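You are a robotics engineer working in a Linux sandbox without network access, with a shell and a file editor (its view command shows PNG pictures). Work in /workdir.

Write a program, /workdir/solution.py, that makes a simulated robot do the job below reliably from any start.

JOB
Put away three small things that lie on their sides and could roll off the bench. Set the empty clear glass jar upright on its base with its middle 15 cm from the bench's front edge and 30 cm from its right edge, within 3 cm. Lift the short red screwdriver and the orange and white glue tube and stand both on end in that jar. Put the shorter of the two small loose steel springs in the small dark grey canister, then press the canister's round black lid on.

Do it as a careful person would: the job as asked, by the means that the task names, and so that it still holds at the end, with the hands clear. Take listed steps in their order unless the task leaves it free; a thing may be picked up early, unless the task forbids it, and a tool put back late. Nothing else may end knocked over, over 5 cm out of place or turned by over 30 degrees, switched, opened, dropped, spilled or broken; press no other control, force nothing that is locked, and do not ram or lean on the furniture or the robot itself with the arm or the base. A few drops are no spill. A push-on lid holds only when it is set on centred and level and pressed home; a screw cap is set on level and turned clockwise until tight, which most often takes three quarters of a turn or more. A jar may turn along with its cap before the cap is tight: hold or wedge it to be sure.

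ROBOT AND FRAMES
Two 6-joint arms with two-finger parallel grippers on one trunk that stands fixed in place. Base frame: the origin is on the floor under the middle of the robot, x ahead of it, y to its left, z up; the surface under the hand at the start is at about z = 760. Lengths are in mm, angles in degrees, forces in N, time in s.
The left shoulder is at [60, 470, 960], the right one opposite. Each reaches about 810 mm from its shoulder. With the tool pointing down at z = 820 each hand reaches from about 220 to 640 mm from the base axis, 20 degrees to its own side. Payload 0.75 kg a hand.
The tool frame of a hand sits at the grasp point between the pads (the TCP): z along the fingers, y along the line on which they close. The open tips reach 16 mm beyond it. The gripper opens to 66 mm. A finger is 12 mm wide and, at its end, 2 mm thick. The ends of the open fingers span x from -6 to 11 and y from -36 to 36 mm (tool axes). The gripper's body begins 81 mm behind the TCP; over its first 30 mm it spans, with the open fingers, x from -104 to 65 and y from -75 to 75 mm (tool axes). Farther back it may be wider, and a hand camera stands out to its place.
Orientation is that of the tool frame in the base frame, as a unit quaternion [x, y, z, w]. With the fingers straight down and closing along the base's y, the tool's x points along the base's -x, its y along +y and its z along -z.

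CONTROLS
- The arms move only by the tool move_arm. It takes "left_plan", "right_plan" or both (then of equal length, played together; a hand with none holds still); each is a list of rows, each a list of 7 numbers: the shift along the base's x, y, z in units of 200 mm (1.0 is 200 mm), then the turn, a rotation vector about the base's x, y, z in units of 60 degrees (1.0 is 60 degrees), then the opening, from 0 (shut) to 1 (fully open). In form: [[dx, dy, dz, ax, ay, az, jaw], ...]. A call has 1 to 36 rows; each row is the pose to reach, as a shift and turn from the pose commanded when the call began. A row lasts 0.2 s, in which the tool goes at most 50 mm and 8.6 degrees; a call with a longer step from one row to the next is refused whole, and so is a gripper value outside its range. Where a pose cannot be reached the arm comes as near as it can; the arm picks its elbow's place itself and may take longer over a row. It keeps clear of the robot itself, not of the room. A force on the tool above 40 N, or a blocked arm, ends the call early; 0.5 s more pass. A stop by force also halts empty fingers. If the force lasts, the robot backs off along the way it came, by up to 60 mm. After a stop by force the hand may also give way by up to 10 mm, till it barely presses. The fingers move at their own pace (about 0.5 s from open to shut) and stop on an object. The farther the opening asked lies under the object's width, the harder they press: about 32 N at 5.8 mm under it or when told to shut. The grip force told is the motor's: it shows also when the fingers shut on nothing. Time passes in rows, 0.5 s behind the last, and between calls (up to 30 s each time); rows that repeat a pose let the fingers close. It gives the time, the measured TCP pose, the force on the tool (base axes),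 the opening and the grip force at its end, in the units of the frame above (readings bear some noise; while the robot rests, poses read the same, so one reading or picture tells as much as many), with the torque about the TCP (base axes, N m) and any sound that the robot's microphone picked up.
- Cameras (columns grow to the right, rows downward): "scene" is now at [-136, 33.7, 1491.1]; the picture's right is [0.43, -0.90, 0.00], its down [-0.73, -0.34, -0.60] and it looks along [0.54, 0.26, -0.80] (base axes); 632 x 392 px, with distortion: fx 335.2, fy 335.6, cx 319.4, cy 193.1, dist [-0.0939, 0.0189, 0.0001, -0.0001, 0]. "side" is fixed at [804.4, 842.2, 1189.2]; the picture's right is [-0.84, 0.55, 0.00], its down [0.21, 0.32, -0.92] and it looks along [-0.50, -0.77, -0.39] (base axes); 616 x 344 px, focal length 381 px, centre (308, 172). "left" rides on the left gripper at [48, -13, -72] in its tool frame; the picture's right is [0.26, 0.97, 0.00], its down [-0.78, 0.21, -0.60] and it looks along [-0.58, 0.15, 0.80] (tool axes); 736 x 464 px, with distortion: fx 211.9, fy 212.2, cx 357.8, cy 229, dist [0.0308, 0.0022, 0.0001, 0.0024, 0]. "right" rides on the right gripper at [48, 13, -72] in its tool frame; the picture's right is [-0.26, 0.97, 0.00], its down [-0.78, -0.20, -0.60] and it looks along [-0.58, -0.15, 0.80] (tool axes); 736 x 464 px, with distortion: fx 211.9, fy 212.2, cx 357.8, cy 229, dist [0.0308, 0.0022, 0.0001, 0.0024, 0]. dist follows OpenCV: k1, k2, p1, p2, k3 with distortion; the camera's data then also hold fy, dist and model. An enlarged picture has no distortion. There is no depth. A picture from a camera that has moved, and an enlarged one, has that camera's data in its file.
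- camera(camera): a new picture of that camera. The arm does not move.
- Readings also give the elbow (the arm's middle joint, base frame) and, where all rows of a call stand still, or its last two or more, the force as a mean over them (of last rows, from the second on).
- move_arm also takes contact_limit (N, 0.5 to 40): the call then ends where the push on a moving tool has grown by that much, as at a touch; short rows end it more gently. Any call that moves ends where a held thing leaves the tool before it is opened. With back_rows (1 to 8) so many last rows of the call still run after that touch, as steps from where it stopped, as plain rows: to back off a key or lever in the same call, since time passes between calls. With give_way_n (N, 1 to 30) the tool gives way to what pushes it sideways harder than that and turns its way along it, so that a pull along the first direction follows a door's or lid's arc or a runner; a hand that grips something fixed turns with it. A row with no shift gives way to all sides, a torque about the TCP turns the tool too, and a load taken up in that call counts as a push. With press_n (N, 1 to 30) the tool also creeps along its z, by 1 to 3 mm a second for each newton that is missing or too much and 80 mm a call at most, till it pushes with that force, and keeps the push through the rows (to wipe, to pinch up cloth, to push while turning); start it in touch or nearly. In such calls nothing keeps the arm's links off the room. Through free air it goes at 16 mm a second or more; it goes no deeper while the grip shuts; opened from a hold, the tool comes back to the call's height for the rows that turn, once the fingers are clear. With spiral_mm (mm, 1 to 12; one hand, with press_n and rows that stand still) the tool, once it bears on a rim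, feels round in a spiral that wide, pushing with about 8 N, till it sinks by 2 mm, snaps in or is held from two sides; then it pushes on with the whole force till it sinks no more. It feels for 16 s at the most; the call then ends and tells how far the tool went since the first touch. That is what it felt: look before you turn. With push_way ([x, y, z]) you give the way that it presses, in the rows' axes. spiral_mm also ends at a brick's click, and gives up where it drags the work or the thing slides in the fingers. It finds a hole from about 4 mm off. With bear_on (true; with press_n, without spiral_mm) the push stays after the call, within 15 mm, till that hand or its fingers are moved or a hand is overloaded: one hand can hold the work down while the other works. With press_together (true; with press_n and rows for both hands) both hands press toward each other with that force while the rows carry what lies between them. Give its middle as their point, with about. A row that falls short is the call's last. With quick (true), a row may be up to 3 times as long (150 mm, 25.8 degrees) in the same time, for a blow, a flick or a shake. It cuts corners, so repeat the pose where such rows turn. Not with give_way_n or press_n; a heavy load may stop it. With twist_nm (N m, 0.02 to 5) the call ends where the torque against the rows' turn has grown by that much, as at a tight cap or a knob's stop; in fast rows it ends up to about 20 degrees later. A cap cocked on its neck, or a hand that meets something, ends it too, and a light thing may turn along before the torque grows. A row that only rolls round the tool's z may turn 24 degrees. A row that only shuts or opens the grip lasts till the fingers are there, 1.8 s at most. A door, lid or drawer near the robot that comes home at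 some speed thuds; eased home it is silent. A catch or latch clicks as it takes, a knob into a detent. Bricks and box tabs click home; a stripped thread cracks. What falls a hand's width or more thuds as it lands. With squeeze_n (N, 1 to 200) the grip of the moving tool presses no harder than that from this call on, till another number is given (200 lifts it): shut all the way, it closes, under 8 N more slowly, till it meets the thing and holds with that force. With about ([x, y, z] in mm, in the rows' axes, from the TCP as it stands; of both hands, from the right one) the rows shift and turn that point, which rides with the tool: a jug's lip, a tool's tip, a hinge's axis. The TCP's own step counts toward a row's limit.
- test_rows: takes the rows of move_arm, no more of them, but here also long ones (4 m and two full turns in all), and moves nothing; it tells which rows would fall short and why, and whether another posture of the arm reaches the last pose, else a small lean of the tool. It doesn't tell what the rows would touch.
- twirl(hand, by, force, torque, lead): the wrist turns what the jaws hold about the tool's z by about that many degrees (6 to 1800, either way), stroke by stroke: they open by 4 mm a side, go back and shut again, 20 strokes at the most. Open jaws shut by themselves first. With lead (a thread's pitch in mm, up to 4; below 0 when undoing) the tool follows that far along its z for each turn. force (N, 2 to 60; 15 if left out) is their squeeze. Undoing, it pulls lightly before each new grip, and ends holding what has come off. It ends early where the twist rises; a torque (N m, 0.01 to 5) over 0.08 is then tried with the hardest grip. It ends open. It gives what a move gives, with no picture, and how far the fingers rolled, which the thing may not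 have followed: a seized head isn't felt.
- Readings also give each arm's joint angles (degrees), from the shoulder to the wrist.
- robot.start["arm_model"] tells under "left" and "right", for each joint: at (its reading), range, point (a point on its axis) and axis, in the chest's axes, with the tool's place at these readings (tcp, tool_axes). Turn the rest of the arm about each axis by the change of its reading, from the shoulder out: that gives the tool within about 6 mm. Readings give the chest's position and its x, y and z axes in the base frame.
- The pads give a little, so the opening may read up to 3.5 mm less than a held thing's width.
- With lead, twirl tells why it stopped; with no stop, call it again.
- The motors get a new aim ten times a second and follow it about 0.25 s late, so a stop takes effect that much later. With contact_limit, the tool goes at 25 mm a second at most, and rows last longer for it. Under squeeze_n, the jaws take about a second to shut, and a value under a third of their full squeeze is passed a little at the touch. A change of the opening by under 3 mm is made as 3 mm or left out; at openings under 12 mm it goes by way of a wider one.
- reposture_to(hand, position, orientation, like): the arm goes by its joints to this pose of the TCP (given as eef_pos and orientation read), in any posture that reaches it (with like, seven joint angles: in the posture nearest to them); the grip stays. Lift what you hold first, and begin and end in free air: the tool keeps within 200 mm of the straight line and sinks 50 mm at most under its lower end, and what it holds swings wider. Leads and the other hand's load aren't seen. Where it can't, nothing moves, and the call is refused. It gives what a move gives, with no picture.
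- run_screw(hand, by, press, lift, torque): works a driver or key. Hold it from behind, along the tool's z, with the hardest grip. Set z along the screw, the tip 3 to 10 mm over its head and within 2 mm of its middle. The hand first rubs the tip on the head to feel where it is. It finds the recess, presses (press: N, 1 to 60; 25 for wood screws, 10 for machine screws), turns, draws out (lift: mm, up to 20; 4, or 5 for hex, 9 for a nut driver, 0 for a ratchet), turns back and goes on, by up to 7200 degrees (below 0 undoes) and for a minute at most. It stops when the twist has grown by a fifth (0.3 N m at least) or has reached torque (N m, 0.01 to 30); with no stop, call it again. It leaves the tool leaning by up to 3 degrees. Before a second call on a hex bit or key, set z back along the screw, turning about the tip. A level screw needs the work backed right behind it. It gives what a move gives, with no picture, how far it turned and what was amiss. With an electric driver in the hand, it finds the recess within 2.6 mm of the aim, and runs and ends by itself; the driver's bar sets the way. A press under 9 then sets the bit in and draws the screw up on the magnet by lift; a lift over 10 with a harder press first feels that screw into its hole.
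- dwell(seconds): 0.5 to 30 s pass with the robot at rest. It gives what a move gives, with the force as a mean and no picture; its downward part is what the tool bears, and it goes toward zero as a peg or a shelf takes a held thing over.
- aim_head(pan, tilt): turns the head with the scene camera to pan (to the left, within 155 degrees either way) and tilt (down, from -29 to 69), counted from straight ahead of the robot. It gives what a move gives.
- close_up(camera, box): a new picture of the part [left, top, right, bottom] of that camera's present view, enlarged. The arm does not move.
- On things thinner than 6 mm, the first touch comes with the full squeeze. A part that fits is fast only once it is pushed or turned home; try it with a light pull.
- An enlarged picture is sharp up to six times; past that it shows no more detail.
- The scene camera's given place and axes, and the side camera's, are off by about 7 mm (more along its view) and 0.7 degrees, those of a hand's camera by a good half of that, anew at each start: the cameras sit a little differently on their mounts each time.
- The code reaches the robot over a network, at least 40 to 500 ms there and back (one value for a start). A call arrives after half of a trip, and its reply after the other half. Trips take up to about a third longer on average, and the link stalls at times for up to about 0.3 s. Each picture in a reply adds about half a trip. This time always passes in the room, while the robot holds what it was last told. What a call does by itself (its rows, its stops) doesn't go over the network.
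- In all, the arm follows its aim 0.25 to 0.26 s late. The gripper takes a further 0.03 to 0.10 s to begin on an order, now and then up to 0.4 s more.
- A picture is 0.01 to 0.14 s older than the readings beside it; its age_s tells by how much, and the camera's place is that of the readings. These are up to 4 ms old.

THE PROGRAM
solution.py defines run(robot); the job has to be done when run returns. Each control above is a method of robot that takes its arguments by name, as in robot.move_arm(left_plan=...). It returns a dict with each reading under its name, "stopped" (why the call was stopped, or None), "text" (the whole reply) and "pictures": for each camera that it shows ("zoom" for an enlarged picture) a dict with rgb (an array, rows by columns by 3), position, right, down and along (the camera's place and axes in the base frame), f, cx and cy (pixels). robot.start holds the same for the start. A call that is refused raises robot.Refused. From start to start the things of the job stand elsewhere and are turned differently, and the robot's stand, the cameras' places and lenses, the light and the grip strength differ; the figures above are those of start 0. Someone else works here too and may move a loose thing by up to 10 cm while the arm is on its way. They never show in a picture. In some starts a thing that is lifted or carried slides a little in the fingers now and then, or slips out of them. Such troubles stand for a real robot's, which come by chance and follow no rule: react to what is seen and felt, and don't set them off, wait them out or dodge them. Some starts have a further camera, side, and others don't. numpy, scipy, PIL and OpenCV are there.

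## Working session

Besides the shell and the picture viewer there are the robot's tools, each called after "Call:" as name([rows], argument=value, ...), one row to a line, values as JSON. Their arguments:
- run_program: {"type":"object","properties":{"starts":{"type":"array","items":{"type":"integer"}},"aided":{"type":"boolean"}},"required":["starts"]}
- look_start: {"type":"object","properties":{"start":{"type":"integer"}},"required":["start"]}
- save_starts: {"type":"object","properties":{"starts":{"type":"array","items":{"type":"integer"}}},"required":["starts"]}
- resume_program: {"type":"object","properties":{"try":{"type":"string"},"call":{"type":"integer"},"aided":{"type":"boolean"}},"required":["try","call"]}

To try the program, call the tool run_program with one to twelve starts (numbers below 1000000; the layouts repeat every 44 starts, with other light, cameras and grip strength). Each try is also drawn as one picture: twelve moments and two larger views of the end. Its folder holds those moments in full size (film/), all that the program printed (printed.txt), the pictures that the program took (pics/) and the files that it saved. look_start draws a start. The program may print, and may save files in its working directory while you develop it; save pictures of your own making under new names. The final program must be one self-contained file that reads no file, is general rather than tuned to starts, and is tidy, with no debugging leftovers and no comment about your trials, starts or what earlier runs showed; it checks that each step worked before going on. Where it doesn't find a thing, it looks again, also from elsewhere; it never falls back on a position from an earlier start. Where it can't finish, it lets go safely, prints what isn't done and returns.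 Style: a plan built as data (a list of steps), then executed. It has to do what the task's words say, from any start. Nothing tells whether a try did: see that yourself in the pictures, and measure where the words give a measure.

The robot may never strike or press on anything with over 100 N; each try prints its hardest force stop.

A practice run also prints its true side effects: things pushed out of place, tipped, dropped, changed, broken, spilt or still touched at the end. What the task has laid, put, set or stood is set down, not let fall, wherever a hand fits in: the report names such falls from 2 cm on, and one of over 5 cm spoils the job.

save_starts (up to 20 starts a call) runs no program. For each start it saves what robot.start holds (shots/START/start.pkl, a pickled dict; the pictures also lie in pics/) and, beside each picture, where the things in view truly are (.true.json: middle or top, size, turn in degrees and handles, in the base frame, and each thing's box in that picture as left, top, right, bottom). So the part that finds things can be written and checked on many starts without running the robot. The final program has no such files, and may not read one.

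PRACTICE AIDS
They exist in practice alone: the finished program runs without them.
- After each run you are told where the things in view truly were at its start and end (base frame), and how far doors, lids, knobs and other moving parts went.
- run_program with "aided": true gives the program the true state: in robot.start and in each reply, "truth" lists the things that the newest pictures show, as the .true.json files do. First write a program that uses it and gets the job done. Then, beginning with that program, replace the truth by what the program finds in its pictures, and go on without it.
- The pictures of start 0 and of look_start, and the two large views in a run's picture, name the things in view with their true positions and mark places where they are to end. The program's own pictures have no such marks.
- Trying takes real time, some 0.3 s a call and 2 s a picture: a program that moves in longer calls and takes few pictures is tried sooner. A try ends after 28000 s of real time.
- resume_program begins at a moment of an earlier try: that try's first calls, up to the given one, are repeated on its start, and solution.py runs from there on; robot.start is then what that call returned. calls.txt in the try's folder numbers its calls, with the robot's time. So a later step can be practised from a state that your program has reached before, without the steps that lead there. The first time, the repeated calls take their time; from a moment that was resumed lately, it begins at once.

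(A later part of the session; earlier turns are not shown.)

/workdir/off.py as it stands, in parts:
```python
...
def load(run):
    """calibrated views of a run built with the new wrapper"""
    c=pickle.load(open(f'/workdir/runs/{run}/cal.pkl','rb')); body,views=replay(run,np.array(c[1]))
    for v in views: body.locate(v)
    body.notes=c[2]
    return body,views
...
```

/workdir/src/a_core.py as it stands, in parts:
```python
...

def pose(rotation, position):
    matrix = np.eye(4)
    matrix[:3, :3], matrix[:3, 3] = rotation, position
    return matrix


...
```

Call:
run_program(starts=[160,161,162,163,164,165,166,167,168,169,170,171])

```text
start 160: the program ran to its end; ended at 729 s after 342 calls; force stops 0; side effects: none; picture: runs/029_start160/film.png
truly, at the start (base frame, mm): glass jar middle [388.0, -41.0, 792.0], turned -53.0 degrees; workbench end top [300.0, 0.0, 760.0], turned -90.0 degrees; short screwdriver middle [582.0, 403.0, 770.0], turned -99.0 degrees; glue tube middle [585.0, 439.0, 767.0], turned 23.0 degrees; short spring middle [586.0, 304.0, 764.0], turned -69.0 degrees; canister middle [256.0, -77.0, 784.0], turned 76.0 degrees; soldering iron middle [409.0, 295.0, 837.0], turned 28.0 degrees; canister lid middle [320.0, -110.0, 763.0], turned -90.0 degrees; handle rest middle [289.0, 230.0, 808.0], turned -152.0 degrees; lid middle [542.0, -59.0, 824.0], turned -155.0 degrees; slip-joint pliers handle middle [395.0, 246.0, 768.0], turned to 0.0 degrees (shut 0.0, open 28.0); slip-joint pliers middle [405.0, 272.0, 768.0], turned -155.0 degrees; flux jar middle [542.0, -59.0, 794.0], turned -155.0 degrees; cloth tape middle [479.0, 146.0, 784.0], turned -90.0 degrees; drilling block middle [566.0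, 31.0, 802.0], turned -152.0 degrees; insulating tape middle [393.0, 408.0, 786.0], turned -90.0 degrees
truly, at the end (base frame, mm): glass jar middle [365.0, 101.0, 792.0], turned -52.0 degrees; workbench end top [300.0, 0.0, 760.0], turned -90.0 degrees; short screwdriver middle [357.0, 112.0, 811.0], turned -139.0 degrees; glue tube middle [372.0, 92.0, 795.0], turned 154.0 degrees; short spring middle [257.0, -77.0, 777.0], turned -139.0 degrees; canister middle [255.0, -84.0, 784.0], turned 77.0 degrees; insulating tape middle [393.0, 408.0, 786.0], turned -90.0 degrees; guitar string middle [351.0, 609.0, 767.0]; soldering iron middle [410.0, 295.0, 837.0], turned 28.0 degrees; insulating tape middle [402.0, 395.0, 768.0], turned -90.0 degrees; long-nose pliers middle [468.0, 464.0, 766.0], turned -173.0 degrees; long-nose pliers handle middle [449.0, 448.0, 766.0], turned to -0.0 degrees (shut 0.0, open 28.0); sixth tuner key middle [509.0, 550.0, 795.0], turned to -0.0 degrees (shut 0.0, open 360.0); large screwdriver middle [541.0, 548.0, 773.0], turned -65.0 degrees; guitar string middle [352.0, 677.0, 777.0]; fifth tuner key middle [536.0, 537.0, 795.0], turned to -0.0 degrees (shut 0.0, open 360.0)
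truly, parts that move: slip-joint pliers handle turns from 0 (shut) to 28 (open) degrees: 0 at the start, 0 to 0 on the way, 0 at the end; long-nose pliers handle turns from 0 (shut) to 28 (open) degrees: -0 at the start, -0 to -0 on the way, -0 at the end; sixth tuner key turns from 0 (shut) to 360 (open) degrees: -0 at the start, -0 to -0 on the way, -0 at the end; fifth tuner key turns from 0 (shut) to 360 (open) degrees: -0 at the start, -0 to -0 on the way, -0 at the end; fourth tuner key turns from 0 (shut) to 360 (open) degrees: -0 at the start, -0 to -0 on the way, -0 at the end; third tuner key turns from 0 (shut) to 360 (open) degrees: -0 at the start, -0 to -0 on the way, -0 at the end; second tuner key turns from 0 (shut) to 360 (open) degrees: -0 at the start, -0 to -0 on the way, -0 at the end; first tuner key turns from 0 (shut) to 360 (open) degrees: -0 at the start, -0 to -0 on the way, -0 at the end

start 161: the program ran to its end; ended at 612 s after 326 calls; force stops 0; side effects: none; picture: runs/029_start161/film.png
truly, at the start (base frame, mm): glass jar middle [454.0, -93.0, 792.0], turned -89.0 degrees; workbench end top [300.0, -50.0, 760.0], turned -90.0 degrees; short screwdriver middle [582.0, 353.0, 770.0], turned -99.0 degrees; glue tube middle [585.0, 389.0, 767.0], turned 23.0 degrees; short spring middle [586.0, 254.0, 764.0], turned -69.0 degrees; canister middle [282.0, 14.0, 784.0], turned -25.0 degrees; soldering iron middle [409.0, 245.0, 837.0], turned 28.0 degrees; handle rest middle [289.0, 180.0, 808.0], turned -152.0 degrees; slip-joint pliers middle [405.0, 222.0, 768.0], turned -155.0 degrees; slip-joint pliers handle middle [395.0, 196.0, 768.0], turned to 0.0 degrees (shut 0.0, open 28.0); insulating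 tape middle [393.0, 358.0, 786.0], turned -90.0 degrees; canister lid middle [320.0, -160.0, 763.0], turned -90.0 degrees; cloth tape middle [479.0, 96.0, 784.0], turned -90.0 degrees; insulating tape middle [402.0, 345.0, 768.0], turned -90.0 degrees; tape scrap middle [447.0, 332.0, 766.0], turned -90.0 degrees; long spring middle [506.0, 167.0, 764.0], turned -55.0 degrees
truly, at the end (base frame, mm): glass jar middle [361.0, 55.0, 792.0], turned -67.0 degrees; workbench end top [300.0, -50.0, 760.0], turned -90.0 degrees; short screwdriver middle [353.0, 65.0, 811.0], turned -143.0 degrees; glue tube middle [366.0, 45.0, 795.0], turned 144.0 degrees; short spring middle [280.0, 11.0, 777.0], turned -137.0 degrees; canister middle [280.0, 10.0, 784.0], turned -25.0 degrees; guitar string middle [352.0, 627.0, 777.0]; insulating tape middle [393.0, 358.0, 786.0], turned -90.0 degrees; guitar neck middle [429.0, 610.0, 781.0], turned -33.0 degrees; large screwdriver middle [541.0, 498.0, 773.0], turned -65.0 degrees; long-nose pliers middle [468.0, 414.0, 766.0], turned -173.0 degrees; long-nose pliers handle middle [449.0, 398.0, 766.0], turned to -0.0 degrees (shut 0.0, open 28.0); fifth tuner key middle [536.0, 487.0, 795.0], turned to -0.0 degrees (shut 0.0, open 360.0); insulating tape middle [402.0, 345.0, 768.0], turned -90.0 degrees; soldering iron middle [409.0, 245.0, 837.0], turned 28.0 degrees; fourth tuner key middle [563.0, 474.0, 795.0], turned to -0.0 degrees (shut 0.0, open 360.0)
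truly, parts that move: slip-joint pliers handle turns from 0 (shut) to 28 (open) degrees: 0 at the start, 0 to 0 on the way, 0 at the end; sixth tuner key turns from 0 (shut) to 360 (open) degrees: -0 at the start, -0 to -0 on the way, -0 at the end; long-nose pliers handle turns from 0 (shut) to 28 (open) degrees: -0 at the start, -0 to -0 on the way, -0 at the end; fifth tuner key turns from 0 (shut) to 360 (open) degrees: -0 at the start, -0 to -0 on the way, -0 at the end; fourth tuner key turns from 0 (shut) to 360 (open) degrees: -0 at the start, -0 to -0 on the way, -0 at the end; third tuner key turns from 0 (shut) to 360 (open) degrees: -0 at the start, -0 to -0 on the way, -0 at the end; second tuner key turns from 0 (shut) to 360 (open) degrees: -0 at the start, -0 to -0 on the way, -0 at the end; first tuner key turns from 0 (shut) to 360 (open) degrees: -0 at the start, -0 to -0 on the way, -0 at the end

start 162: the program ran to its end; ended at 666 s after 346 calls; force stops 0; side effects: none; picture: runs/029_start162/film.png
truly, at the start (base frame, mm): glass jar middle [409.0, 3.0, 792.0], turned -86.0 degrees; workbench end top [300.0, 50.0, 760.0], turned -90.0 degrees; short screwdriver middle [582.0, 453.0, 770.0], turned -99.0 degrees; glue tube middle [585.0, 489.0, 767.0], turned 23.0 degrees; short spring middle [586.0, 354.0, 764.0], turned -69.0 degrees; canister middle [249.0, 11.0, 784.0], turned -139.0 degrees; canister lid middle [320.0, -60.0, 763.0], turned -90.0 degrees; soldering iron middle [409.0, 345.0, 837.0], turned 28.0 degrees; lid middle [542.0, -9.0, 824.0], turned -155.0 degrees; insulating tape middle [393.0, 458.0, 786.0], turned -90.0 degrees; handle rest middle [289.0, 280.0, 808.0], turned -152.0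 degrees; slip-joint pliers middle [405.0, 322.0, 768.0], turned -155.0 degrees; flux jar middle [542.0, -9.0, 794.0], turned -155.0 degrees; slip-joint pliers handle middle [395.0, 296.0, 768.0], turned to 0.0 degrees (shut 0.0, open 28.0); insulating tape middle [402.0, 445.0, 768.0], turned -90.0 degrees; tape scrap middle [447.0, 432.0, 766.0], turned -90.0 degrees
truly, at the end (base frame, mm): glass jar middle [362.0, 146.0, 792.0], turned -80.0 degrees; workbench end top [300.0, 50.0, 760.0], turned -90.0 degrees; short screwdriver middle [352.0, 155.0, 811.0], turned 111.0 degrees; glue tube middle [368.0, 136.0, 795.0], turned 153.0 degrees; short spring middle [247.0, 10.0, 777.0], turned -152.0 degrees; canister middle [249.0, 8.0, 784.0], turned -139.0 degrees; soldering iron middle [410.0, 345.0, 837.0], turned 28.0 degrees; insulating tape middle [393.0, 458.0, 786.0], turned -90.0 degrees; insulating tape middle [402.0, 445.0, 768.0], turned -90.0 degrees; long-nose pliers handle middle [449.0, 498.0, 766.0], turned to -0.0 degrees (shut 0.0, open 28.0); long-nose pliers middle [468.0, 514.0, 766.0], turned -173.0 degrees; tape scrap middle [447.0, 432.0, 766.0], turned -90.0 degrees; large screwdriver middle [541.0, 598.0, 773.0], turned -65.0 degrees; guitar string middle [351.0, 659.0, 767.0]; iron stand middle [494.0, 405.0, 807.0], turned -165.0 degrees; slip-joint pliers middle [405.0, 322.0, 768.0], turned -155.0 degrees
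truly, parts that move: slip-joint pliers handle turns from 0 (shut) to 28 (open) degrees: 0 at the start, 0 to 0 on the way, 0 at the end; long-nose pliers handle turns from 0 (shut) to 28 (open) degrees: -0 at the start, -0 to -0 on the way, -0 at the end; sixth tuner key turns from 0 (shut) to 360 (open) degrees: -0 at the start, -0 to -0 on the way, -0 at the end; second tuner key turns from 0 (shut) to 360 (open) degrees: -0 at the start, -0 to -0 on the way, -0 at the end; third tuner key turns from 0 (shut) to 360 (open) degrees: -0 at the start, -0 to -0 on the way, -0 at the end; first tuner key turns from 0 (shut) to 360 (open) degrees: -0 at the start, -0 to -0 on the way, -0 at the end; fourth tuner key turns from 0 (shut) to 360 (open) degrees: -0 at the start, -0 to -0 on the way, -0 at the end; fifth tuner key turns from 0 (shut) to 360 (open) degrees: -0 at the start, -0 to -0 on the way, -0 at the end

start 163: the program ran to its end; ended at 663 s after 325 calls; force stops 0; side effects: none; picture: runs/029_start163/film.png
truly, at the start (base frame, mm): glass jar middle [398.0, -83.0, 792.0], turned -52.0 degrees; workbench end top [300.0, 0.0, 760.0], turned -90.0 degrees; short screwdriver middle [582.0, 403.0, 770.0], turned -99.0 degrees; glue tube middle [585.0, 439.0, 767.0], turned 23.0 degrees; short spring middle [586.0, 304.0, 764.0], turned -69.0 degrees; canister middle [231.0, 55.0, 784.0], turned 91.0 degrees; soldering iron middle [409.0, 295.0, 837.0], turned 28.0 degrees; handle rest middle [289.0, 230.0, 808.0], turned -152.0 degrees; slip-joint pliers middle [405.0, 272.0, 768.0], turned -155.0 degrees; slip-joint pliers handle middle [395.0, 246.0, 768.0], turned to 0.0 degrees (shut 0.0, open 28.0); insulating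 tape middle [393.0, 408.0, 786.0], turned -90.0 degrees; insulating tape middle [402.0, 395.0, 768.0], turned -90.0 degrees; tape scrap middle [447.0, 382.0, 766.0], turned -90.0 degrees; iron stand middle [494.0, 355.0, 807.0], turned -165.0 degrees; cloth tape middle [479.0, 146.0, 784.0], turned -90.0 degrees; long spring middle [506.0, 217.0, 764.0], turned -55.0 degrees
truly, at the end (base frame, mm): glass jar middle [359.0, 107.0, 792.0], turned -39.0 degrees; workbench end top [300.0, 0.0, 760.0], turned -90.0 degrees; short screwdriver middle [350.0, 117.0, 811.0], turned -137.0 degrees; glue tube middle [365.0, 98.0, 795.0], turned 98.0 degrees; short spring middle [231.0, 56.0, 777.0], turned -131.0 degrees; canister middle [229.0, 52.0, 784.0], turned 92.0 degrees; insulating tape middle [393.0, 408.0, 786.0], turned -90.0 degrees; guitar string middle [351.0, 609.0, 767.0]; soldering iron middle [410.0, 295.0, 837.0], turned 28.0 degrees; insulating tape middle [402.0, 395.0, 768.0], turned -90.0 degrees; long-nose pliers middle [468.0, 464.0, 766.0], turned -173.0 degrees; long-nose pliers handle middle [449.0, 448.0, 766.0], turned to -0.0 degrees (shut 0.0, open 28.0); large screwdriver middle [541.0, 548.0, 773.0], turned -65.0 degrees; sixth tuner key middle [509.0, 550.0, 795.0], turned to -0.0 degrees (shut 0.0, open 360.0); guitar string middle [352.0, 677.0, 777.0]; fifth tuner key middle [536.0, 537.0, 795.0], turned to -0.0 degrees (shut 0.0, open 360.0)
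truly, parts that move: slip-joint pliers handle turns from 0 (shut) to 28 (open) degrees: 0 at the start, 0 to 0 on the way, 0 at the end; long-nose pliers handle turns from 0 (shut) to 28 (open) degrees: -0 at the start, -0 to -0 on the way, -0 at the end; sixth tuner key turns from 0 (shut) to 360 (open) degrees: -0 at the start, -0 to -0 on the way, -0 at the end; fifth tuner key turns from 0 (shut) to 360 (open) degrees: -0 at the start, -0 to -0 on the way, -0 at the end; fourth tuner key turns from 0 (shut) to 360 (open) degrees: -0 at the start, -0 to -0 on the way, -0 at the end; third tuner key turns from 0 (shut) to 360 (open) degrees: -0 at the start, -0 to -0 on the way, -0 at the end; second tuner key turns from 0 (shut) to 360 (open) degrees: -0 at the start, -0 to -0 on the way, -0 at the end; first tuner key turns from 0 (shut) to 360 (open) degrees: -0 at the start, -0 to -0 on the way, -0 at the end

start 164: the program ran to its end; ended at 761 s after 350 calls; force stops 0; side effects: none; picture: runs/029_start164/film.png
truly, at the start (base frame, mm): glass jar middle [373.0, -91.0, 792.0], turned -99.0 degrees; workbench end top [300.0, 0.0, 760.0], turned -90.0 degrees; short screwdriver middle [582.0, 403.0, 770.0], turned -99.0 degrees; glue tube middle [585.0, 439.0, 767.0], turned 23.0 degrees; short spring middle [586.0, 304.0, 764.0], turned -69.0 degrees; canister middle [260.0, 32.0, 784.0], turned 53.0 degrees; soldering iron middle [409.0, 295.0, 837.0], turned 28.0 degrees; canister lid middle [320.0, -110.0, 763.0], turned -90.0 degrees; lid middle [542.0, -59.0, 824.0], turned -155.0 degrees; insulating tape middle [393.0, 408.0, 786.0], turned -90.0 degrees; flux jar middle [542.0, -59.0, 794.0], turned -155.0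 degrees; insulating tape middle [402.0, 395.0, 768.0], turned -90.0 degrees; slip-joint pliers middle [405.0, 272.0, 768.0], turned -155.0 degrees; handle rest middle [289.0, 230.0, 808.0], turned -152.0 degrees; slip-joint pliers handle middle [395.0, 246.0, 768.0], turned to 0.0 degrees (shut 0.0, open 28.0); tape scrap middle [447.0, 382.0, 766.0], turned -90.0 degrees
truly, at the end (base frame, mm): glass jar middle [357.0, 105.0, 792.0], turned -35.0 degrees; workbench end top [300.0, 0.0, 760.0], turned -90.0 degrees; short screwdriver middle [350.0, 118.0, 811.0], turned -136.0 degrees; glue tube middle [361.0, 98.0, 795.0], turned 143.0 degrees; short spring middle [259.0, 33.0, 777.0], turned -134.0 degrees; canister middle [259.0, 30.0, 784.0], turned 53.0 degrees; insulating tape middle [393.0, 408.0, 786.0], turned -90.0 degrees; soldering iron middle [410.0, 295.0, 837.0], turned 28.0 degrees; guitar string middle [351.0, 609.0, 767.0]; insulating tape middle [402.0, 395.0, 768.0], turned -90.0 degrees; long-nose pliers middle [468.0, 464.0, 766.0], turned -173.0 degrees; long-nose pliers handle middle [449.0, 448.0, 766.0], turned to -0.0 degrees (shut 0.0, open 28.0); sixth tuner key middle [509.0, 550.0, 795.0], turned to -0.0 degrees (shut 0.0, open 360.0); large screwdriver middle [541.0, 548.0, 773.0], turned -65.0 degrees; guitar string middle [352.0, 677.0, 777.0]; fifth tuner key middle [536.0, 537.0, 795.0], turned to -0.0 degrees (shut 0.0, open 360.0)
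truly, parts that move: slip-joint pliers handle turns from 0 (shut) to 28 (open) degrees: 0 at the start, 0 to 0 on the way, 0 at the end; long-nose pliers handle turns from 0 (shut) to 28 (open) degrees: -0 at the start, -0 to -0 on the way, -0 at the end; sixth tuner key turns from 0 (shut) to 360 (open) degrees: -0 at the start, -0 to -0 on the way, -0 at the end; fifth tuner key turns from 0 (shut) to 360 (open) degrees: -0 at the start, -0 to -0 on the way, -0 at the end; fourth tuner key turns from 0 (shut) to 360 (open) degrees: -0 at the start, -0 to -0 on the way, -0 at the end; third tuner key turns from 0 (shut) to 360 (open) degrees: -0 at the start, -0 to -0 on the way, -0 at the end; second tuner key turns from 0 (shut) to 360 (open) degrees: -0 at the start, -0 to -0 on the way, -0 at the end; first tuner key turns from 0 (shut) to 360 (open) degrees: -0 at the start, -0 to -0 on the way, -0 at the end

start 165: the program ran to its end; ended at 748 s after 332 calls; force stops 0; side effects: none; picture: runs/029_start165/film.png
truly, at the start (base frame, mm): glass jar middle [390.0, -56.0, 792.0], turned -20.0 degrees; workbench end top [300.0, 0.0, 760.0], turned -90.0 degrees; short screwdriver middle [582.0, 403.0, 770.0], turned -99.0 degrees; glue tube middle [585.0, 439.0, 767.0], turned 23.0 degrees; short spring middle [586.0, 305.0, 764.0], turned -69.0 degrees; canister middle [246.0, -9.0, 784.0], turned 87.0 degrees; soldering iron middle [409.0, 295.0, 837.0], turned 28.0 degrees; handle rest middle [289.0, 230.0, 808.0], turned -152.0 degrees; slip-joint pliers handle middle [395.0, 246.0, 768.0], turned to 0.0 degrees (shut 0.0, open 28.0); slip-joint pliers middle [405.0, 272.0, 768.0], turned -155.0 degrees; cloth tape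 middle [479.0, 146.0, 784.0], turned -90.0 degrees; canister lid middle [320.0, -110.0, 763.0], turned -90.0 degrees; insulating tape middle [393.0, 408.0, 786.0], turned -90.0 degrees; long spring middle [506.0, 217.0, 764.0], turned -55.0 degrees; insulating tape middle [402.0, 395.0, 768.0], turned -90.0 degrees; iron stand middle [494.0, 355.0, 807.0], turned -165.0 degrees
truly, at the end (base frame, mm): glass jar middle [363.0, 98.0, 792.0], turned -16.0 degrees; workbench end top [300.0, 0.0, 760.0], turned -90.0 degrees; short screwdriver middle [355.0, 109.0, 811.0], turned -139.0 degrees; glue tube middle [367.0, 90.0, 795.0], turned 97.0 degrees; short spring middle [246.0, -9.0, 777.0], turned -90.0 degrees; canister middle [243.0, -14.0, 784.0], turned 87.0 degrees; insulating tape middle [393.0, 408.0, 786.0], turned -90.0 degrees; soldering iron middle [410.0, 295.0, 837.0], turned 28.0 degrees; insulating tape middle [402.0, 395.0, 768.0], turned -90.0 degrees; long-nose pliers middle [467.0, 464.0, 766.0], turned -173.0 degrees; long-nose pliers handle middle [449.0, 448.0, 766.0], turned to -0.0 degrees (shut 0.0, open 28.0); sixth tuner key middle [509.0, 551.0, 795.0], turned to -0.0 degrees (shut 0.0, open 360.0); large screwdriver middle [541.0, 548.0, 773.0], turned -65.0 degrees; fifth tuner key middle [536.0, 537.0, 795.0], turned to -0.0 degrees (shut 0.0, open 360.0); tape scrap middle [447.0, 382.0, 766.0], turned -90.0 degrees; guitar string middle [352.0, 677.0, 777.0]
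truly, parts that move: slip-joint pliers handle turns from 0 (shut) to 28 (open) degrees: 0 at the start, 0 to 0 on the way, 0 at the end; long-nose pliers handle turns from 0 (shut) to 28 (open) degrees: -0 at the start, -0 to -0 on the way, -0 at the end; sixth tuner key turns from 0 (shut) to 360 (open) degrees: -0 at the start, -0 to -0 on the way, -0 at the end; fifth tuner key turns from 0 (shut) to 360 (open) degrees: -0 at the start, -0 to -0 on the way, -0 at the end; fourth tuner key turns from 0 (shut) to 360 (open) degrees: -0 at the start, -0 to -0 on the way, -0 at the end; third tuner key turns from 0 (shut) to 360 (open) degrees: -0 at the start, -0 to -0 on the way, -0 at the end; second tuner key turns from 0 (shut) to 360 (open) degrees: -0 at the start, -0 to -0 on the way, -0 at the end; first tuner key turns from 0 (shut) to 360 (open) degrees: -0 at the start, -0 to -0 on the way, -0 at the end

start 166: the program ran to its end; ended at 610 s after 336 calls; force stops 0; side effects: none; picture: runs/029_start166/film.png
truly, at the start (base frame, mm): glass jar middle [428.0, -90.0, 792.0], turned 168.0 degrees; workbench end top [300.0, 0.0, 760.0], turned -90.0 degrees; short screwdriver middle [582.0, 403.0, 770.0], turned -99.0 degrees; glue tube middle [585.0, 439.0, 767.0], turned 23.0 degrees; short spring middle [586.0, 305.0, 764.0], turned -69.0 degrees; canister middle [335.0, -51.0, 784.0], turned -54.0 degrees; canister lid middle [320.0, -110.0, 763.0], turned -90.0 degrees; lid middle [542.0, -59.0, 824.0], turned -155.0 degrees; soldering iron middle [409.0, 295.0, 837.0], turned 28.0 degrees; flux jar middle [542.0, -59.0, 794.0], turned -155.0 degrees; handle rest middle [289.0, 230.0, 808.0], turned -152.0 degrees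; drilling block middle [566.0, 32.0, 802.0], turned -152.0 degrees; cloth tape middle [479.0, 146.0, 784.0], turned -90.0 degrees; slip-joint pliers handle middle [395.0, 246.0, 768.0], turned to 0.0 degrees (shut 0.0, open 28.0); slip-joint pliers middle [405.0, 272.0, 768.0], turned -155.0 degrees; insulating tape middle [393.0, 408.0, 786.0], turned -90.0 degrees
truly, at the end (base frame, mm): glass jar middle [358.0, 105.0, 792.0], turned -145.0 degrees; workbench end top [300.0, 0.0, 760.0], turned -90.0 degrees; short screwdriver middle [351.0, 117.0, 811.0], turned -138.0 degrees; glue tube middle [363.0, 99.0, 795.0], turned 108.0 degrees; short spring middle [332.0, -57.0, 777.0], turned -91.0 degrees; canister middle [332.0, -55.0, 784.0], turned -54.0 degrees; insulating tape middle [393.0, 408.0, 786.0], turned -90.0 degrees; guitar string middle [351.0, 609.0, 767.0]; soldering iron middle [409.0, 295.0, 837.0], turned 28.0 degrees; insulating tape middle [402.0, 395.0, 768.0], turned -90.0 degrees; long-nose pliers middle [467.0, 464.0, 766.0], turned -173.0 degrees; long-nose pliers handle middle [449.0, 448.0, 766.0], turned to -0.0 degrees (shut 0.0, open 28.0); large screwdriver middle [541.0, 548.0, 773.0], turned -65.0 degrees; sixth tuner key middle [509.0, 551.0, 795.0], turned to -0.0 degrees (shut 0.0, open 360.0); guitar string middle [352.0, 677.0, 777.0]; tape scrap middle [447.0, 382.0, 766.0], turned -90.0 degrees
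truly, parts that move: slip-joint pliers handle turns from 0 (shut) to 28 (open) degrees: 0 at the start, 0 to 0 on the way, 0 at the end; long-nose pliers handle turns from 0 (shut) to 28 (open) degrees: -0 at the start, -0 to -0 on the way, -0 at the end; sixth tuner key turns from 0 (shut) to 360 (open) degrees: -0 at the start, -0 to -0 on the way, -0 at the end; fifth tuner key turns from 0 (shut) to 360 (open) degrees: -0 at the start, -0 to -0 on the way, -0 at the end; fourth tuner key turns from 0 (shut) to 360 (open) degrees: -0 at the start, -0 to -0 on the way, -0 at the end; third tuner key turns from 0 (shut) to 360 (open) degrees: -0 at the start, -0 to -0 on the way, -0 at the end; second tuner key turns from 0 (shut) to 360 (open) degrees: -0 at the start, -0 to -0 on the way, -0 at the end; first tuner key turns from 0 (shut) to 360 (open) degrees: -0 at the start, -0 to -0 on the way, -0 at the end

start 167: the program ran to its end; ended at 603 s after 340 calls; force stops 0; side effects: none; picture: runs/029_start167/film.png
truly, at the start (base frame, mm): glass jar middle [462.0, -59.0, 792.0], turned -85.0 degrees; workbench end top [300.0, 0.0, 760.0], turned -90.0 degrees; short screwdriver middle [582.0, 403.0, 770.0], turned -99.0 degrees; glue tube middle [585.0, 439.0, 767.0], turned 23.0 degrees; short spring middle [586.0, 305.0, 764.0], turned -69.0 degrees; canister middle [265.0, 50.0, 784.0], turned 93.0 degrees; soldering iron middle [409.0, 295.0, 837.0], turned 28.0 degrees; handle rest middle [289.0, 230.0, 808.0], turned -152.0 degrees; slip-joint pliers handle middle [395.0, 246.0, 768.0], turned to 0.0 degrees (shut 0.0, open 28.0); slip-joint pliers middle [405.0, 272.0, 768.0], turned -155.0 degrees; canister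 lid middle [320.0, -110.0, 763.0], turned -90.0 degrees; lid middle [542.0, -59.0, 824.0], turned -155.0 degrees; cloth tape middle [479.0, 146.0, 784.0], turned -90.0 degrees; insulating tape middle [393.0, 408.0, 786.0], turned -90.0 degrees; long spring middle [506.0, 217.0, 764.0], turned -55.0 degrees; insulating tape middle [402.0, 395.0, 768.0], turned -90.0 degrees
truly, at the end (base frame, mm): glass jar middle [358.0, 107.0, 792.0], turned -41.0 degrees; workbench end top [300.0, 0.0, 760.0], turned -90.0 degrees; short screwdriver middle [350.0, 118.0, 811.0], turned -139.0 degrees; glue tube middle [363.0, 101.0, 795.0], turned 153.0 degrees; short spring middle [268.0, 52.0, 777.0], turned -134.0 degrees; canister middle [267.0, 50.0, 784.0], turned 92.0 degrees; insulating tape middle [393.0, 408.0, 786.0], turned -90.0 degrees; soldering iron middle [410.0, 295.0, 837.0], turned 28.0 degrees; insulating tape middle [402.0, 395.0, 768.0], turned -90.0 degrees; long-nose pliers middle [467.0, 464.0, 766.0], turned -173.0 degrees; long-nose pliers handle middle [449.0, 448.0, 766.0], turned to -0.0 degrees (shut 0.0, open 28.0); large screwdriver middle [541.0, 548.0, 773.0], turned -65.0 degrees; sixth tuner key middle [509.0, 551.0, 795.0], turned to -0.0 degrees (shut 0.0, open 360.0); tape scrap middle [447.0, 382.0, 766.0], turned -90.0 degrees; fifth tuner key middle [536.0, 537.0, 795.0], turned to -0.0 degrees (shut 0.0, open 360.0); guitar string middle [352.0, 677.0, 777.0]
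truly, parts that move: slip-joint pliers handle turns from 0 (shut) to 28 (open) degrees: 0 at the start, 0 to 0 on the way, 0 at the end; long-nose pliers handle turns from 0 (shut) to 28 (open) degrees: -0 at the start, -0 to -0 on the way, -0 at the end; sixth tuner key turns from 0 (shut) to 360 (open) degrees: -0 at the start, -0 to -0 on the way, -0 at the end; fifth tuner key turns from 0 (shut) to 360 (open) degrees: -0 at the start, -0 to -0 on the way, -0 at the end; fourth tuner key turns from 0 (shut) to 360 (open) degrees: -0 at the start, -0 to -0 on the way, -0 at the end; third tuner key turns from 0 (shut) to 360 (open) degrees: -0 at the start, -0 to -0 on the way, -0 at the end; second tuner key turns from 0 (shut) to 360 (open) degrees: -0 at the start, -0 to -0 on the way, -0 at the end; first tuner key turns from 0 (shut) to 360 (open) degrees: -0 at the start, -0 to -0 on the way, -0 at the end

start 168: the program ran to its end; ended at 709 s after 359 calls; force stops 1, the hardest at 40 N; side effects: none; picture: runs/029_start168/film.png
truly, at the start (base frame, mm): glass jar middle [414.0, 19.0, 792.0], turned 111.0 degrees; workbench end top [300.0, 50.0, 760.0], turned -90.0 degrees; short screwdriver middle [582.0, 453.0, 770.0], turned -99.0 degrees; glue tube middle [585.0, 489.0, 767.0], turned 23.0 degrees; short spring middle [586.0, 354.0, 764.0], turned -69.0 degrees; canister middle [375.0, -86.0, 784.0], turned -145.0 degrees; canister lid middle [320.0, -60.0, 763.0], turned -90.0 degrees; lid middle [542.0, -9.0, 824.0], turned -155.0 degrees; flux jar middle [542.0, -9.0, 794.0], turned -155.0 degrees; soldering iron middle [409.0, 345.0, 837.0], turned 28.0 degrees; drilling block middle [566.0, 81.0, 802.0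], turned -152.0 degrees; cloth tape middle [479.0, 196.0, 784.0], turned -90.0 degrees; handle rest middle [289.0, 280.0, 808.0], turned -152.0 degrees; slip-joint pliers handle middle [395.0, 296.0, 768.0], turned to 0.0 degrees (shut 0.0, open 28.0); slip-joint pliers middle [405.0, 322.0, 768.0], turned -155.0 degrees; bag of cable middle [691.0, -61.0, 831.0], turned -90.0 degrees
truly, at the end (base frame, mm): glass jar middle [363.0, 148.0, 792.0], turned 119.0 degrees; workbench end top [300.0, 50.0, 760.0], turned -90.0 degrees; short screwdriver middle [352.0, 157.0, 811.0], turned 112.0 degrees; glue tube middle [368.0, 143.0, 795.0], turned 163.0 degrees; canister middle [369.0, -88.0, 784.0], turned -145.0 degrees; soldering iron middle [410.0, 345.0, 837.0], turned 28.0 degrees; insulating tape middle [393.0, 458.0, 786.0], turned -90.0 degrees; insulating tape middle [402.0, 445.0, 768.0], turned -90.0 degrees; long-nose pliers handle middle [449.0, 498.0, 766.0], turned to -0.0 degrees (shut 0.0, open 28.0); long-nose pliers middle [468.0, 514.0, 766.0], turned -173.0 degrees; tape scrap middle [447.0, 432.0, 766.0], turned -90.0 degrees; large screwdriver middle [541.0, 598.0, 773.0], turned -65.0 degrees; guitar string middle [351.0, 659.0, 767.0]; iron stand middle [494.0, 405.0, 807.0], turned -165.0 degrees; slip-joint pliers middle [405.0, 322.0, 768.0], turned -155.0 degrees; handle rest middle [289.0, 280.0, 808.0], turned -152.0 degrees
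truly, parts that move: slip-joint pliers handle turns from 0 (shut) to 28 (open) degrees: 0 at the start, 0 to 0 on the way, 0 at the end; long-nose pliers handle turns from 0 (shut) to 28 (open) degrees: -0 at the start, -0 to -0 on the way, -0 at the end; sixth tuner key turns from 0 (shut) to 360 (open) degrees: -0 at the start, -0 to -0 on the way, -0 at the end; fourth tuner key turns from 0 (shut) to 360 (open) degrees: -0 at the start, -0 to -0 on the way, -0 at the end; third tuner key turns from 0 (shut) to 360 (open) degrees: -0 at the start, -0 to -0 on the way, -0 at the end; second tuner key turns from 0 (shut) to 360 (open) degrees: -0 at the start, -0 to -0 on the way, -0 at the end

start 169: the program ran to its end; ended at 660 s after 331 calls; force stops 0; side effects: none; picture: runs/029_start169/film.png
truly, at the start (base frame, mm): glass jar middle [418.0, -79.0, 792.0], turned 149.0 degrees; workbench end top [300.0, 0.0, 760.0], turned -90.0 degrees; short screwdriver middle [582.0, 403.0, 770.0], turned -99.0 degrees; glue tube middle [585.0, 439.0, 767.0], turned 23.0 degrees; short spring middle [586.0, 304.0, 764.0], turned -69.0 degrees; canister middle [263.0, -38.0, 784.0], turned 28.0 degrees; canister lid middle [320.0, -110.0, 763.0], turned -90.0 degrees; lid middle [542.0, -59.0, 824.0], turned -155.0 degrees; flux jar middle [542.0, -59.0, 794.0], turned -155.0 degrees; soldering iron middle [409.0, 295.0, 837.0], turned 28.0 degrees; drilling block middle [566.0, 31.0, 802.0], turned -152.0 degrees; handle rest middle [289.0, 230.0, 808.0], turned -152.0 degrees; cloth tape middle [479.0, 146.0, 784.0], turned -90.0 degrees; slip-joint pliers handle middle [395.0, 246.0, 768.0], turned to 0.0 degrees (shut 0.0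, open 28.0); slip-joint pliers middle [405.0, 272.0, 768.0], turned -155.0 degrees; bag of cable middle [691.0, -111.0, 831.0], turned -90.0 degrees
truly, at the end (base frame, mm): glass jar middle [363.0, 108.0, 792.0], turned 168.0 degrees; workbench end top [300.0, 0.0, 760.0], turned -90.0 degrees; short screwdriver middle [355.0, 119.0, 811.0], turned -139.0 degrees; glue tube middle [368.0, 102.0, 795.0], turned 152.0 degrees; short spring middle [263.0, -38.0, 777.0], turned -139.0 degrees; canister middle [261.0, -41.0, 784.0], turned 28.0 degrees; insulating tape middle [393.0, 408.0, 786.0], turned -90.0 degrees; soldering iron middle [410.0, 295.0, 837.0], turned 28.0 degrees; guitar string middle [351.0, 609.0, 767.0]; insulating tape middle [402.0, 395.0, 768.0], turned -90.0 degrees; long-nose pliers middle [468.0, 464.0, 766.0], turned -173.0 degrees; long-nose pliers handle middle [449.0, 448.0, 766.0], turned to -0.0 degrees (shut 0.0, open 28.0); sixth tuner key middle [509.0, 550.0, 795.0], turned to -0.0 degrees (shut 0.0, open 360.0); large screwdriver middle [541.0, 548.0, 773.0], turned -65.0 degrees; guitar string middle [352.0, 677.0, 777.0]; fifth tuner key middle [536.0, 537.0, 795.0], turned to -0.0 degrees (shut 0.0, open 360.0)
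truly, parts that move: slip-joint pliers handle turns from 0 (shut) to 28 (open) degrees: 0 at the start, 0 to 0 on the way, 0 at the end; long-nose pliers handle turns from 0 (shut) to 28 (open) degrees: -0 at the start, -0 to -0 on the way, -0 at the end; sixth tuner key turns from 0 (shut) to 360 (open) degrees: -0 at the start, -0 to -0 on the way, -0 at the end; fifth tuner key turns from 0 (shut) to 360 (open) degrees: -0 at the start, -0 to -0 on the way, -0 at the end; fourth tuner key turns from 0 (shut) to 360 (open) degrees: -0 at the start, -0 to -0 on the way, -0 at the end; third tuner key turns from 0 (shut) to 360 (open) degrees: -0 at the start, -0 to -0 on the way, -0 at the end; second tuner key turns from 0 (shut) to 360 (open) degrees: -0 at the start, -0 to -0 on the way, -0 at the end; first tuner key turns from 0 (shut) to 360 (open) degrees: -0 at the start, -0 to -0 on the way, -0 at the end

start 170: the program ran to its end; ended at 675 s after 356 calls; force stops 0; side effects: none; picture: runs/029_start170/film.png
truly, at the start (base frame, mm): glass jar middle [407.0, -28.0, 792.0], turned 66.0 degrees; workbench end top [300.0, 50.0, 760.0], turned -90.0 degrees; short screwdriver middle [582.0, 453.0, 770.0], turned -99.0 degrees; glue tube middle [585.0, 489.0, 767.0], turned 23.0 degrees; short spring middle [586.0, 354.0, 764.0], turned -69.0 degrees; canister middle [255.0, 61.0, 784.0], turned 145.0 degrees; canister lid middle [320.0, -60.0, 763.0], turned -90.0 degrees; soldering iron middle [409.0, 345.0, 837.0], turned 28.0 degrees; handle rest middle [289.0, 280.0, 808.0], turned -152.0 degrees; lid middle [542.0, -9.0, 824.0], turned -155.0 degrees; slip-joint pliers handle middle [395.0, 296.0, 768.0], turned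 to 0.0 degrees (shut 0.0, open 28.0); slip-joint pliers middle [405.0, 322.0, 768.0], turned -155.0 degrees; flux jar middle [542.0, -9.0, 794.0], turned -155.0 degrees; cloth tape middle [479.0, 196.0, 784.0], turned -90.0 degrees; drilling block middle [566.0, 81.0, 802.0], turned -152.0 degrees; insulating tape middle [393.0, 458.0, 786.0], turned -90.0 degrees
truly, at the end (base frame, mm): glass jar middle [364.0, 145.0, 792.0], turned 76.0 degrees; workbench end top [300.0, 50.0, 760.0], turned -90.0 degrees; short screwdriver middle [354.0, 154.0, 811.0], turned 110.0 degrees; glue tube middle [370.0, 138.0, 795.0], turned 107.0 degrees; short spring middle [254.0, 60.0, 777.0], turned -93.0 degrees; canister middle [252.0, 54.0, 784.0], turned 141.0 degrees; soldering iron middle [410.0, 345.0, 837.0], turned 28.0 degrees; insulating tape middle [393.0, 458.0, 786.0], turned -90.0 degrees; insulating tape middle [402.0, 445.0, 768.0], turned -90.0 degrees; long-nose pliers handle middle [449.0, 498.0, 766.0], turned to -0.0 degrees (shut 0.0, open 28.0); long-nose pliers middle [468.0, 514.0, 766.0], turned -173.0 degrees; tape scrap middle [447.0, 432.0, 766.0], turned -90.0 degrees; large screwdriver middle [541.0, 598.0, 773.0], turned -65.0 degrees; sixth tuner key middle [509.0, 600.0, 795.0], turned to -0.0 degrees (shut 0.0, open 360.0); guitar string middle [351.0, 659.0, 767.0]; iron stand middle [494.0, 405.0, 807.0], turned -165.0 degrees
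truly, parts that move: slip-joint pliers handle turns from 0 (shut) to 28 (open) degrees: 0 at the start, 0 to 0 on the way, 0 at the end; long-nose pliers handle turns from 0 (shut) to 28 (open) degrees: -0 at the start, -0 to -0 on the way, -0 at the end; sixth tuner key turns from 0 (shut) to 360 (open) degrees: -0 at the start, -0 to -0 on the way, -0 at the end; second tuner key turns from 0 (shut) to 360 (open) degrees: -0 at the start, -0 to -0 on the way, -0 at the end; third tuner key turns from 0 (shut) to 360 (open) degrees: -0 at the start, -0 to -0 on the way, -0 at the end; first tuner key turns from 0 (shut) to 360 (open) degrees: -0 at the start, -0 to -0 on the way, -0 at the end; fourth tuner key turns from 0 (shut) to 360 (open) degrees: -0 at the start, -0 to -0 on the way, -0 at the end; fifth tuner key turns from 0 (shut) to 360 (open) degrees: -0 at the start, -0 to -0 on the way, -0 at the end

start 171: the program ran to its end; ended at 677 s after 367 calls; force stops 0; side effects: none; picture: runs/029_start171/film.png
truly, at the start (base frame, mm): glass jar middle [431.0, -30.0, 792.0], turned -145.0 degrees; workbench end top [300.0, 0.0, 760.0], turned -90.0 degrees; short screwdriver middle [582.0, 403.0, 770.0], turned -99.0 degrees; glue tube middle [585.0, 439.0, 767.0], turned 23.0 degrees; short spring middle [586.0, 304.0, 764.0], turned -69.0 degrees; canister middle [284.0, 24.0, 784.0], turned -9.0 degrees; canister lid middle [320.0, -110.0, 763.0], turned -90.0 degrees; lid middle [542.0, -59.0, 824.0], turned -155.0 degrees; soldering iron middle [409.0, 295.0, 837.0], turned 28.0 degrees; flux jar middle [542.0, -59.0, 794.0], turned -155.0 degrees; drilling block middle [566.0, 31.0, 802.0], turned -152.0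 degrees; cloth tape middle [479.0, 146.0, 784.0], turned -90.0 degrees; handle rest middle [289.0, 230.0, 808.0], turned -152.0 degrees; slip-joint pliers middle [405.0, 272.0, 768.0], turned -155.0 degrees; slip-joint pliers handle middle [395.0, 246.0, 768.0], turned to 0.0 degrees (shut 0.0, open 28.0); insulating tape middle [393.0, 408.0, 786.0], turned -90.0 degrees
truly, at the end (base frame, mm): glass jar middle [364.0, 99.0, 792.0], turned -132.0 degrees; workbench end top [300.0, 0.0, 760.0], turned -90.0 degrees; short screwdriver middle [357.0, 111.0, 811.0], turned -142.0 degrees; glue tube middle [371.0, 92.0, 795.0], turned 152.0 degrees; short spring middle [286.0, 25.0, 777.0], turned -137.0 degrees; canister middle [284.0, 22.0, 784.0], turned -8.0 degrees; insulating tape middle [393.0, 408.0, 786.0], turned -90.0 degrees; soldering iron middle [410.0, 295.0, 837.0], turned 28.0 degrees; insulating tape middle [402.0, 395.0, 768.0], turned -90.0 degrees; long-nose pliers middle [468.0, 464.0, 766.0], turned -173.0 degrees; long-nose pliers handle middle [449.0, 448.0, 766.0], turned to -0.0 degrees (shut 0.0, open 28.0); sixth tuner key middle [509.0, 550.0, 795.0], turned to -0.0 degrees (shut 0.0, open 360.0); large screwdriver middle [541.0, 548.0, 773.0], turned -65.0 degrees; fifth tuner key middle [536.0, 537.0, 795.0], turned to -0.0 degrees (shut 0.0, open 360.0); guitar string middle [352.0, 677.0, 777.0]; tape scrap middle [447.0, 382.0, 766.0], turned -90.0 degrees
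truly, parts that move: slip-joint pliers handle turns from 0 (shut) to 28 (open) degrees: 0 at the start, 0 to 0 on the way, 0 at the end; long-nose pliers handle turns from 0 (shut) to 28 (open) degrees: -0 at the start, -0 to -0 on the way, -0 at the end; sixth tuner key turns from 0 (shut) to 360 (open) degrees: -0 at the start, -0 to -0 on the way, -0 at the end; fifth tuner key turns from 0 (shut) to 360 (open) degrees: -0 at the start, -0 to -0 on the way, -0 at the end; fourth tuner key turns from 0 (shut) to 360 (open) degrees: -0 at the start, -0 to -0 on the way, -0 at the end; third tuner key turns from 0 (shut) to 360 (open) degrees: -0 at the start, -0 to -0 on the way, -0 at the end; second tuner key turns from 0 (shut) to 360 (open) degrees: -0 at the start, -0 to -0 on the way, -0 at the end; first tuner key turns from 0 (shut) to 360 (open) degrees: -0 at the start, -0 to -0 on the way, -0 at the end
Could not stand the screwdriver in the jar at this try: the fingers did not get down beside the screwdriver.
```

```bash
cd /workdir && ls runs/029_start168 runs/029_start168/film; ls runs/029_start168/pics | tail -12; cat runs/029_*/printed.txt; grep -n -i -E "stop|snap|heard" runs/029_start168/calls.txt | cut -c1-250 | head; tail -25 runs/029_start168/calls.txt | cut -c1-160
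```

```text
runs/029_start168:
calls.txt
film
film.png
pics
printed.txt
solution.py

runs/029_start168/film:
00_0s.png
01_20s.png
02_51s.png
03_78s.png
04_105s.png
05_135s.png
06_201s.png
07_282s.png
08_360s.png
09_452s.png
10_583s.png
11_709s.png
391_zoom.json
391_zoom.png
396_zoom.json
396_zoom.png
397_zoom.json
397_zoom.png
398_zoom.json
398_zoom.png
399_zoom.json
399_zoom.png
400_zoom.json
400_zoom.png
Could not stand the screwdriver in the jar at this try: the fingers did not get down beside the screwdriver.
335 662.4 s close_up
336 662.8 s close_up
337 664.1 s move_arm
338 665.2 s move_arm
339 666.3 s move_arm
340 667.4 s move_arm
341 668.6 s move_arm
342 669.9 s move_arm
343 671.2 s move_arm
344 672.5 s move_arm
345 673.8 s move_arm
346 675.1 s move_arm
347 676.8 s move_arm
348 682.6 s move_arm
349 682.8 s close_up
350 684.1 s move_arm
351 685.2 s move_arm
352 690.2 s move_arm
353 693.4 s move_arm
354 693.6 s close_up
355 694.0 s close_up
356 694.3 s close_up
357 700.3 s close_up
358 700.6 s close_up
359 709.4 s move_arm
```

View /workdir/runs/029_start168/film.png

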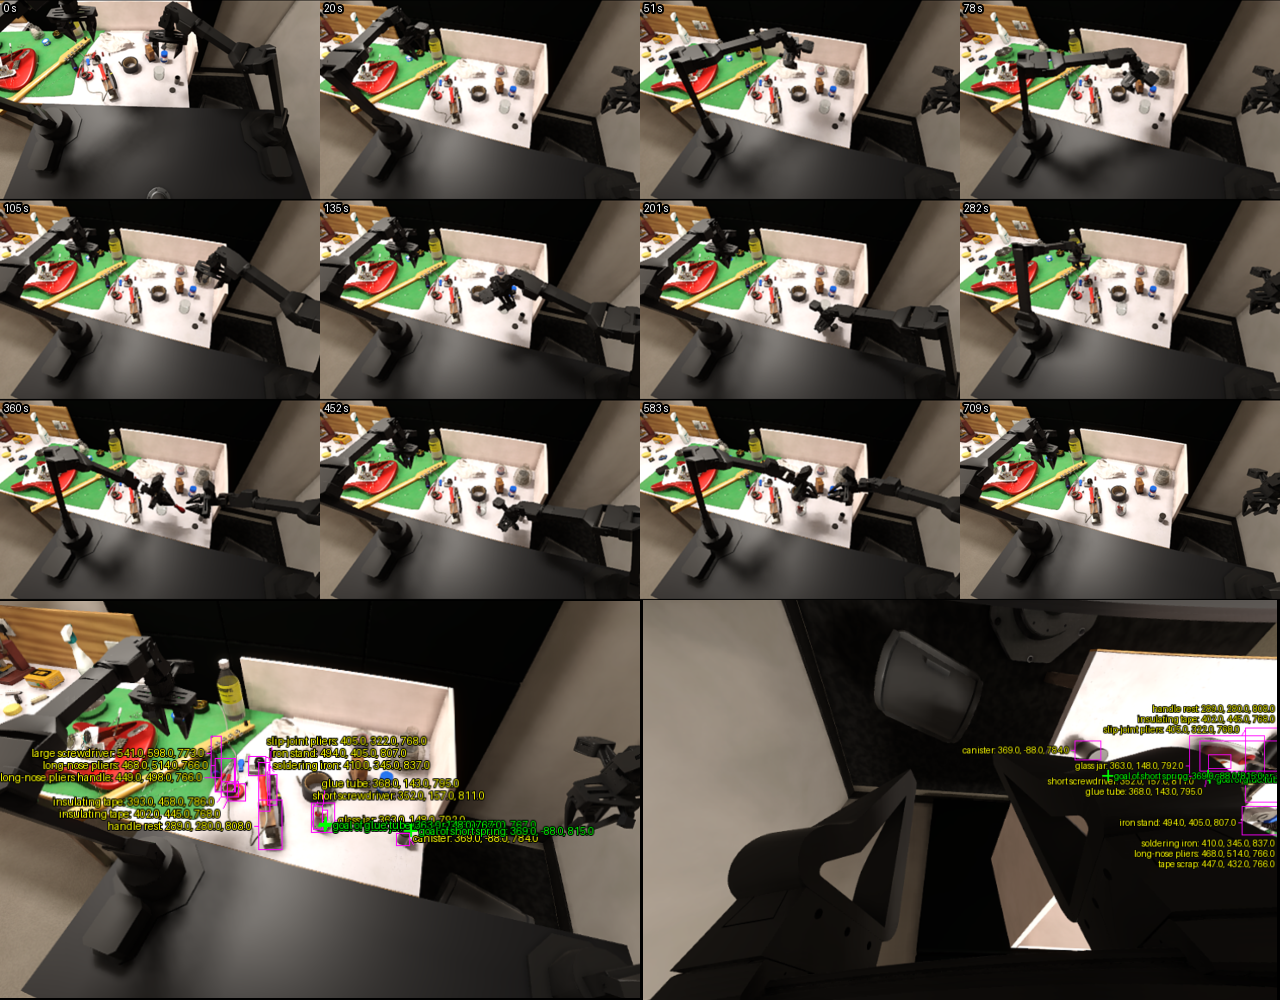

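```bash
cd /workdir && cat runs/029_start168/pics/391_zoom.json; echo; cat > chk.py <<'EOF'
import sys,glob,json,cv2,numpy as np
run=sys.argv[1]; C=eval(sys.argv[2]); rows=[]
for s,(x,y) in C.items():
    hits=[]
    for f in sorted(glob.glob(f'runs/{run}_start{s}/pics/*_zoom.json')):
        j=json.load(open(f)); d=np.array([x,y,809])-j['position']
        if j['position'][2]>1300 or d@j['along']<20: continue
        im=cv2.imread(f[:-4]+'png'); h,w=im.shape[:2]
        u=j['f']*(d@j['right'])/(d@j['along'])+j['cx']; v=j['f']*(d@j['down'])/(d@j['along'])+j['cy']
        if abs(u-w/2)<w*.4 and abs(v-h/2)<h*.5 and j['f']/(d@j['along'])>3: hits.append((int(f.split('/')[-1][:3]),im))
    # the last one shows the lid; the look into the canister is the last of the second pair
    idx=[k for k in range(1,len(hits)) if hits[k][0]==hits[k-1][0]+1]
    inside=hits[idx[-1]] if idx else hits[-1]
    tiles=[]
    for n,im in (inside,hits[-1]):
        t=cv2.resize(np.uint8(255*(im/255)**0.6),(320,202)); cv2.putText(t,f'{s}:{n}',(4,18),0,0.6,(0,255,255),2); tiles.append(t)
    rows.append(np.hstack(tiles))
rows+=[rows[0]*0]*(len(rows)%2)
cv2.imwrite('v/a.png',np.vstack([np.hstack(rows[k:k+2]) for k in range(0,len(rows),2)]))
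EOF
python3 chk.py 029 "{160:(255,-84),161:(280,10),162:(249,8),163:(229,52),164:(259,30),165:(243,-14),166:(332,-55),167:(267,50),168:(369,-88),169:(261,-41),170:(252,54),171:(284,22)}"
```

```text
{"position": [368.2, -91.6, 958.9], "right": [-0.9949, 0.1003, 0.0042], "down": [0.0856, 0.8254, 0.5581], "along": [0.0525, 0.5556, -0.8298], "f": 1003.0, "cx": 463.7, "cy": 877.1, "age_s": 0.033}
```

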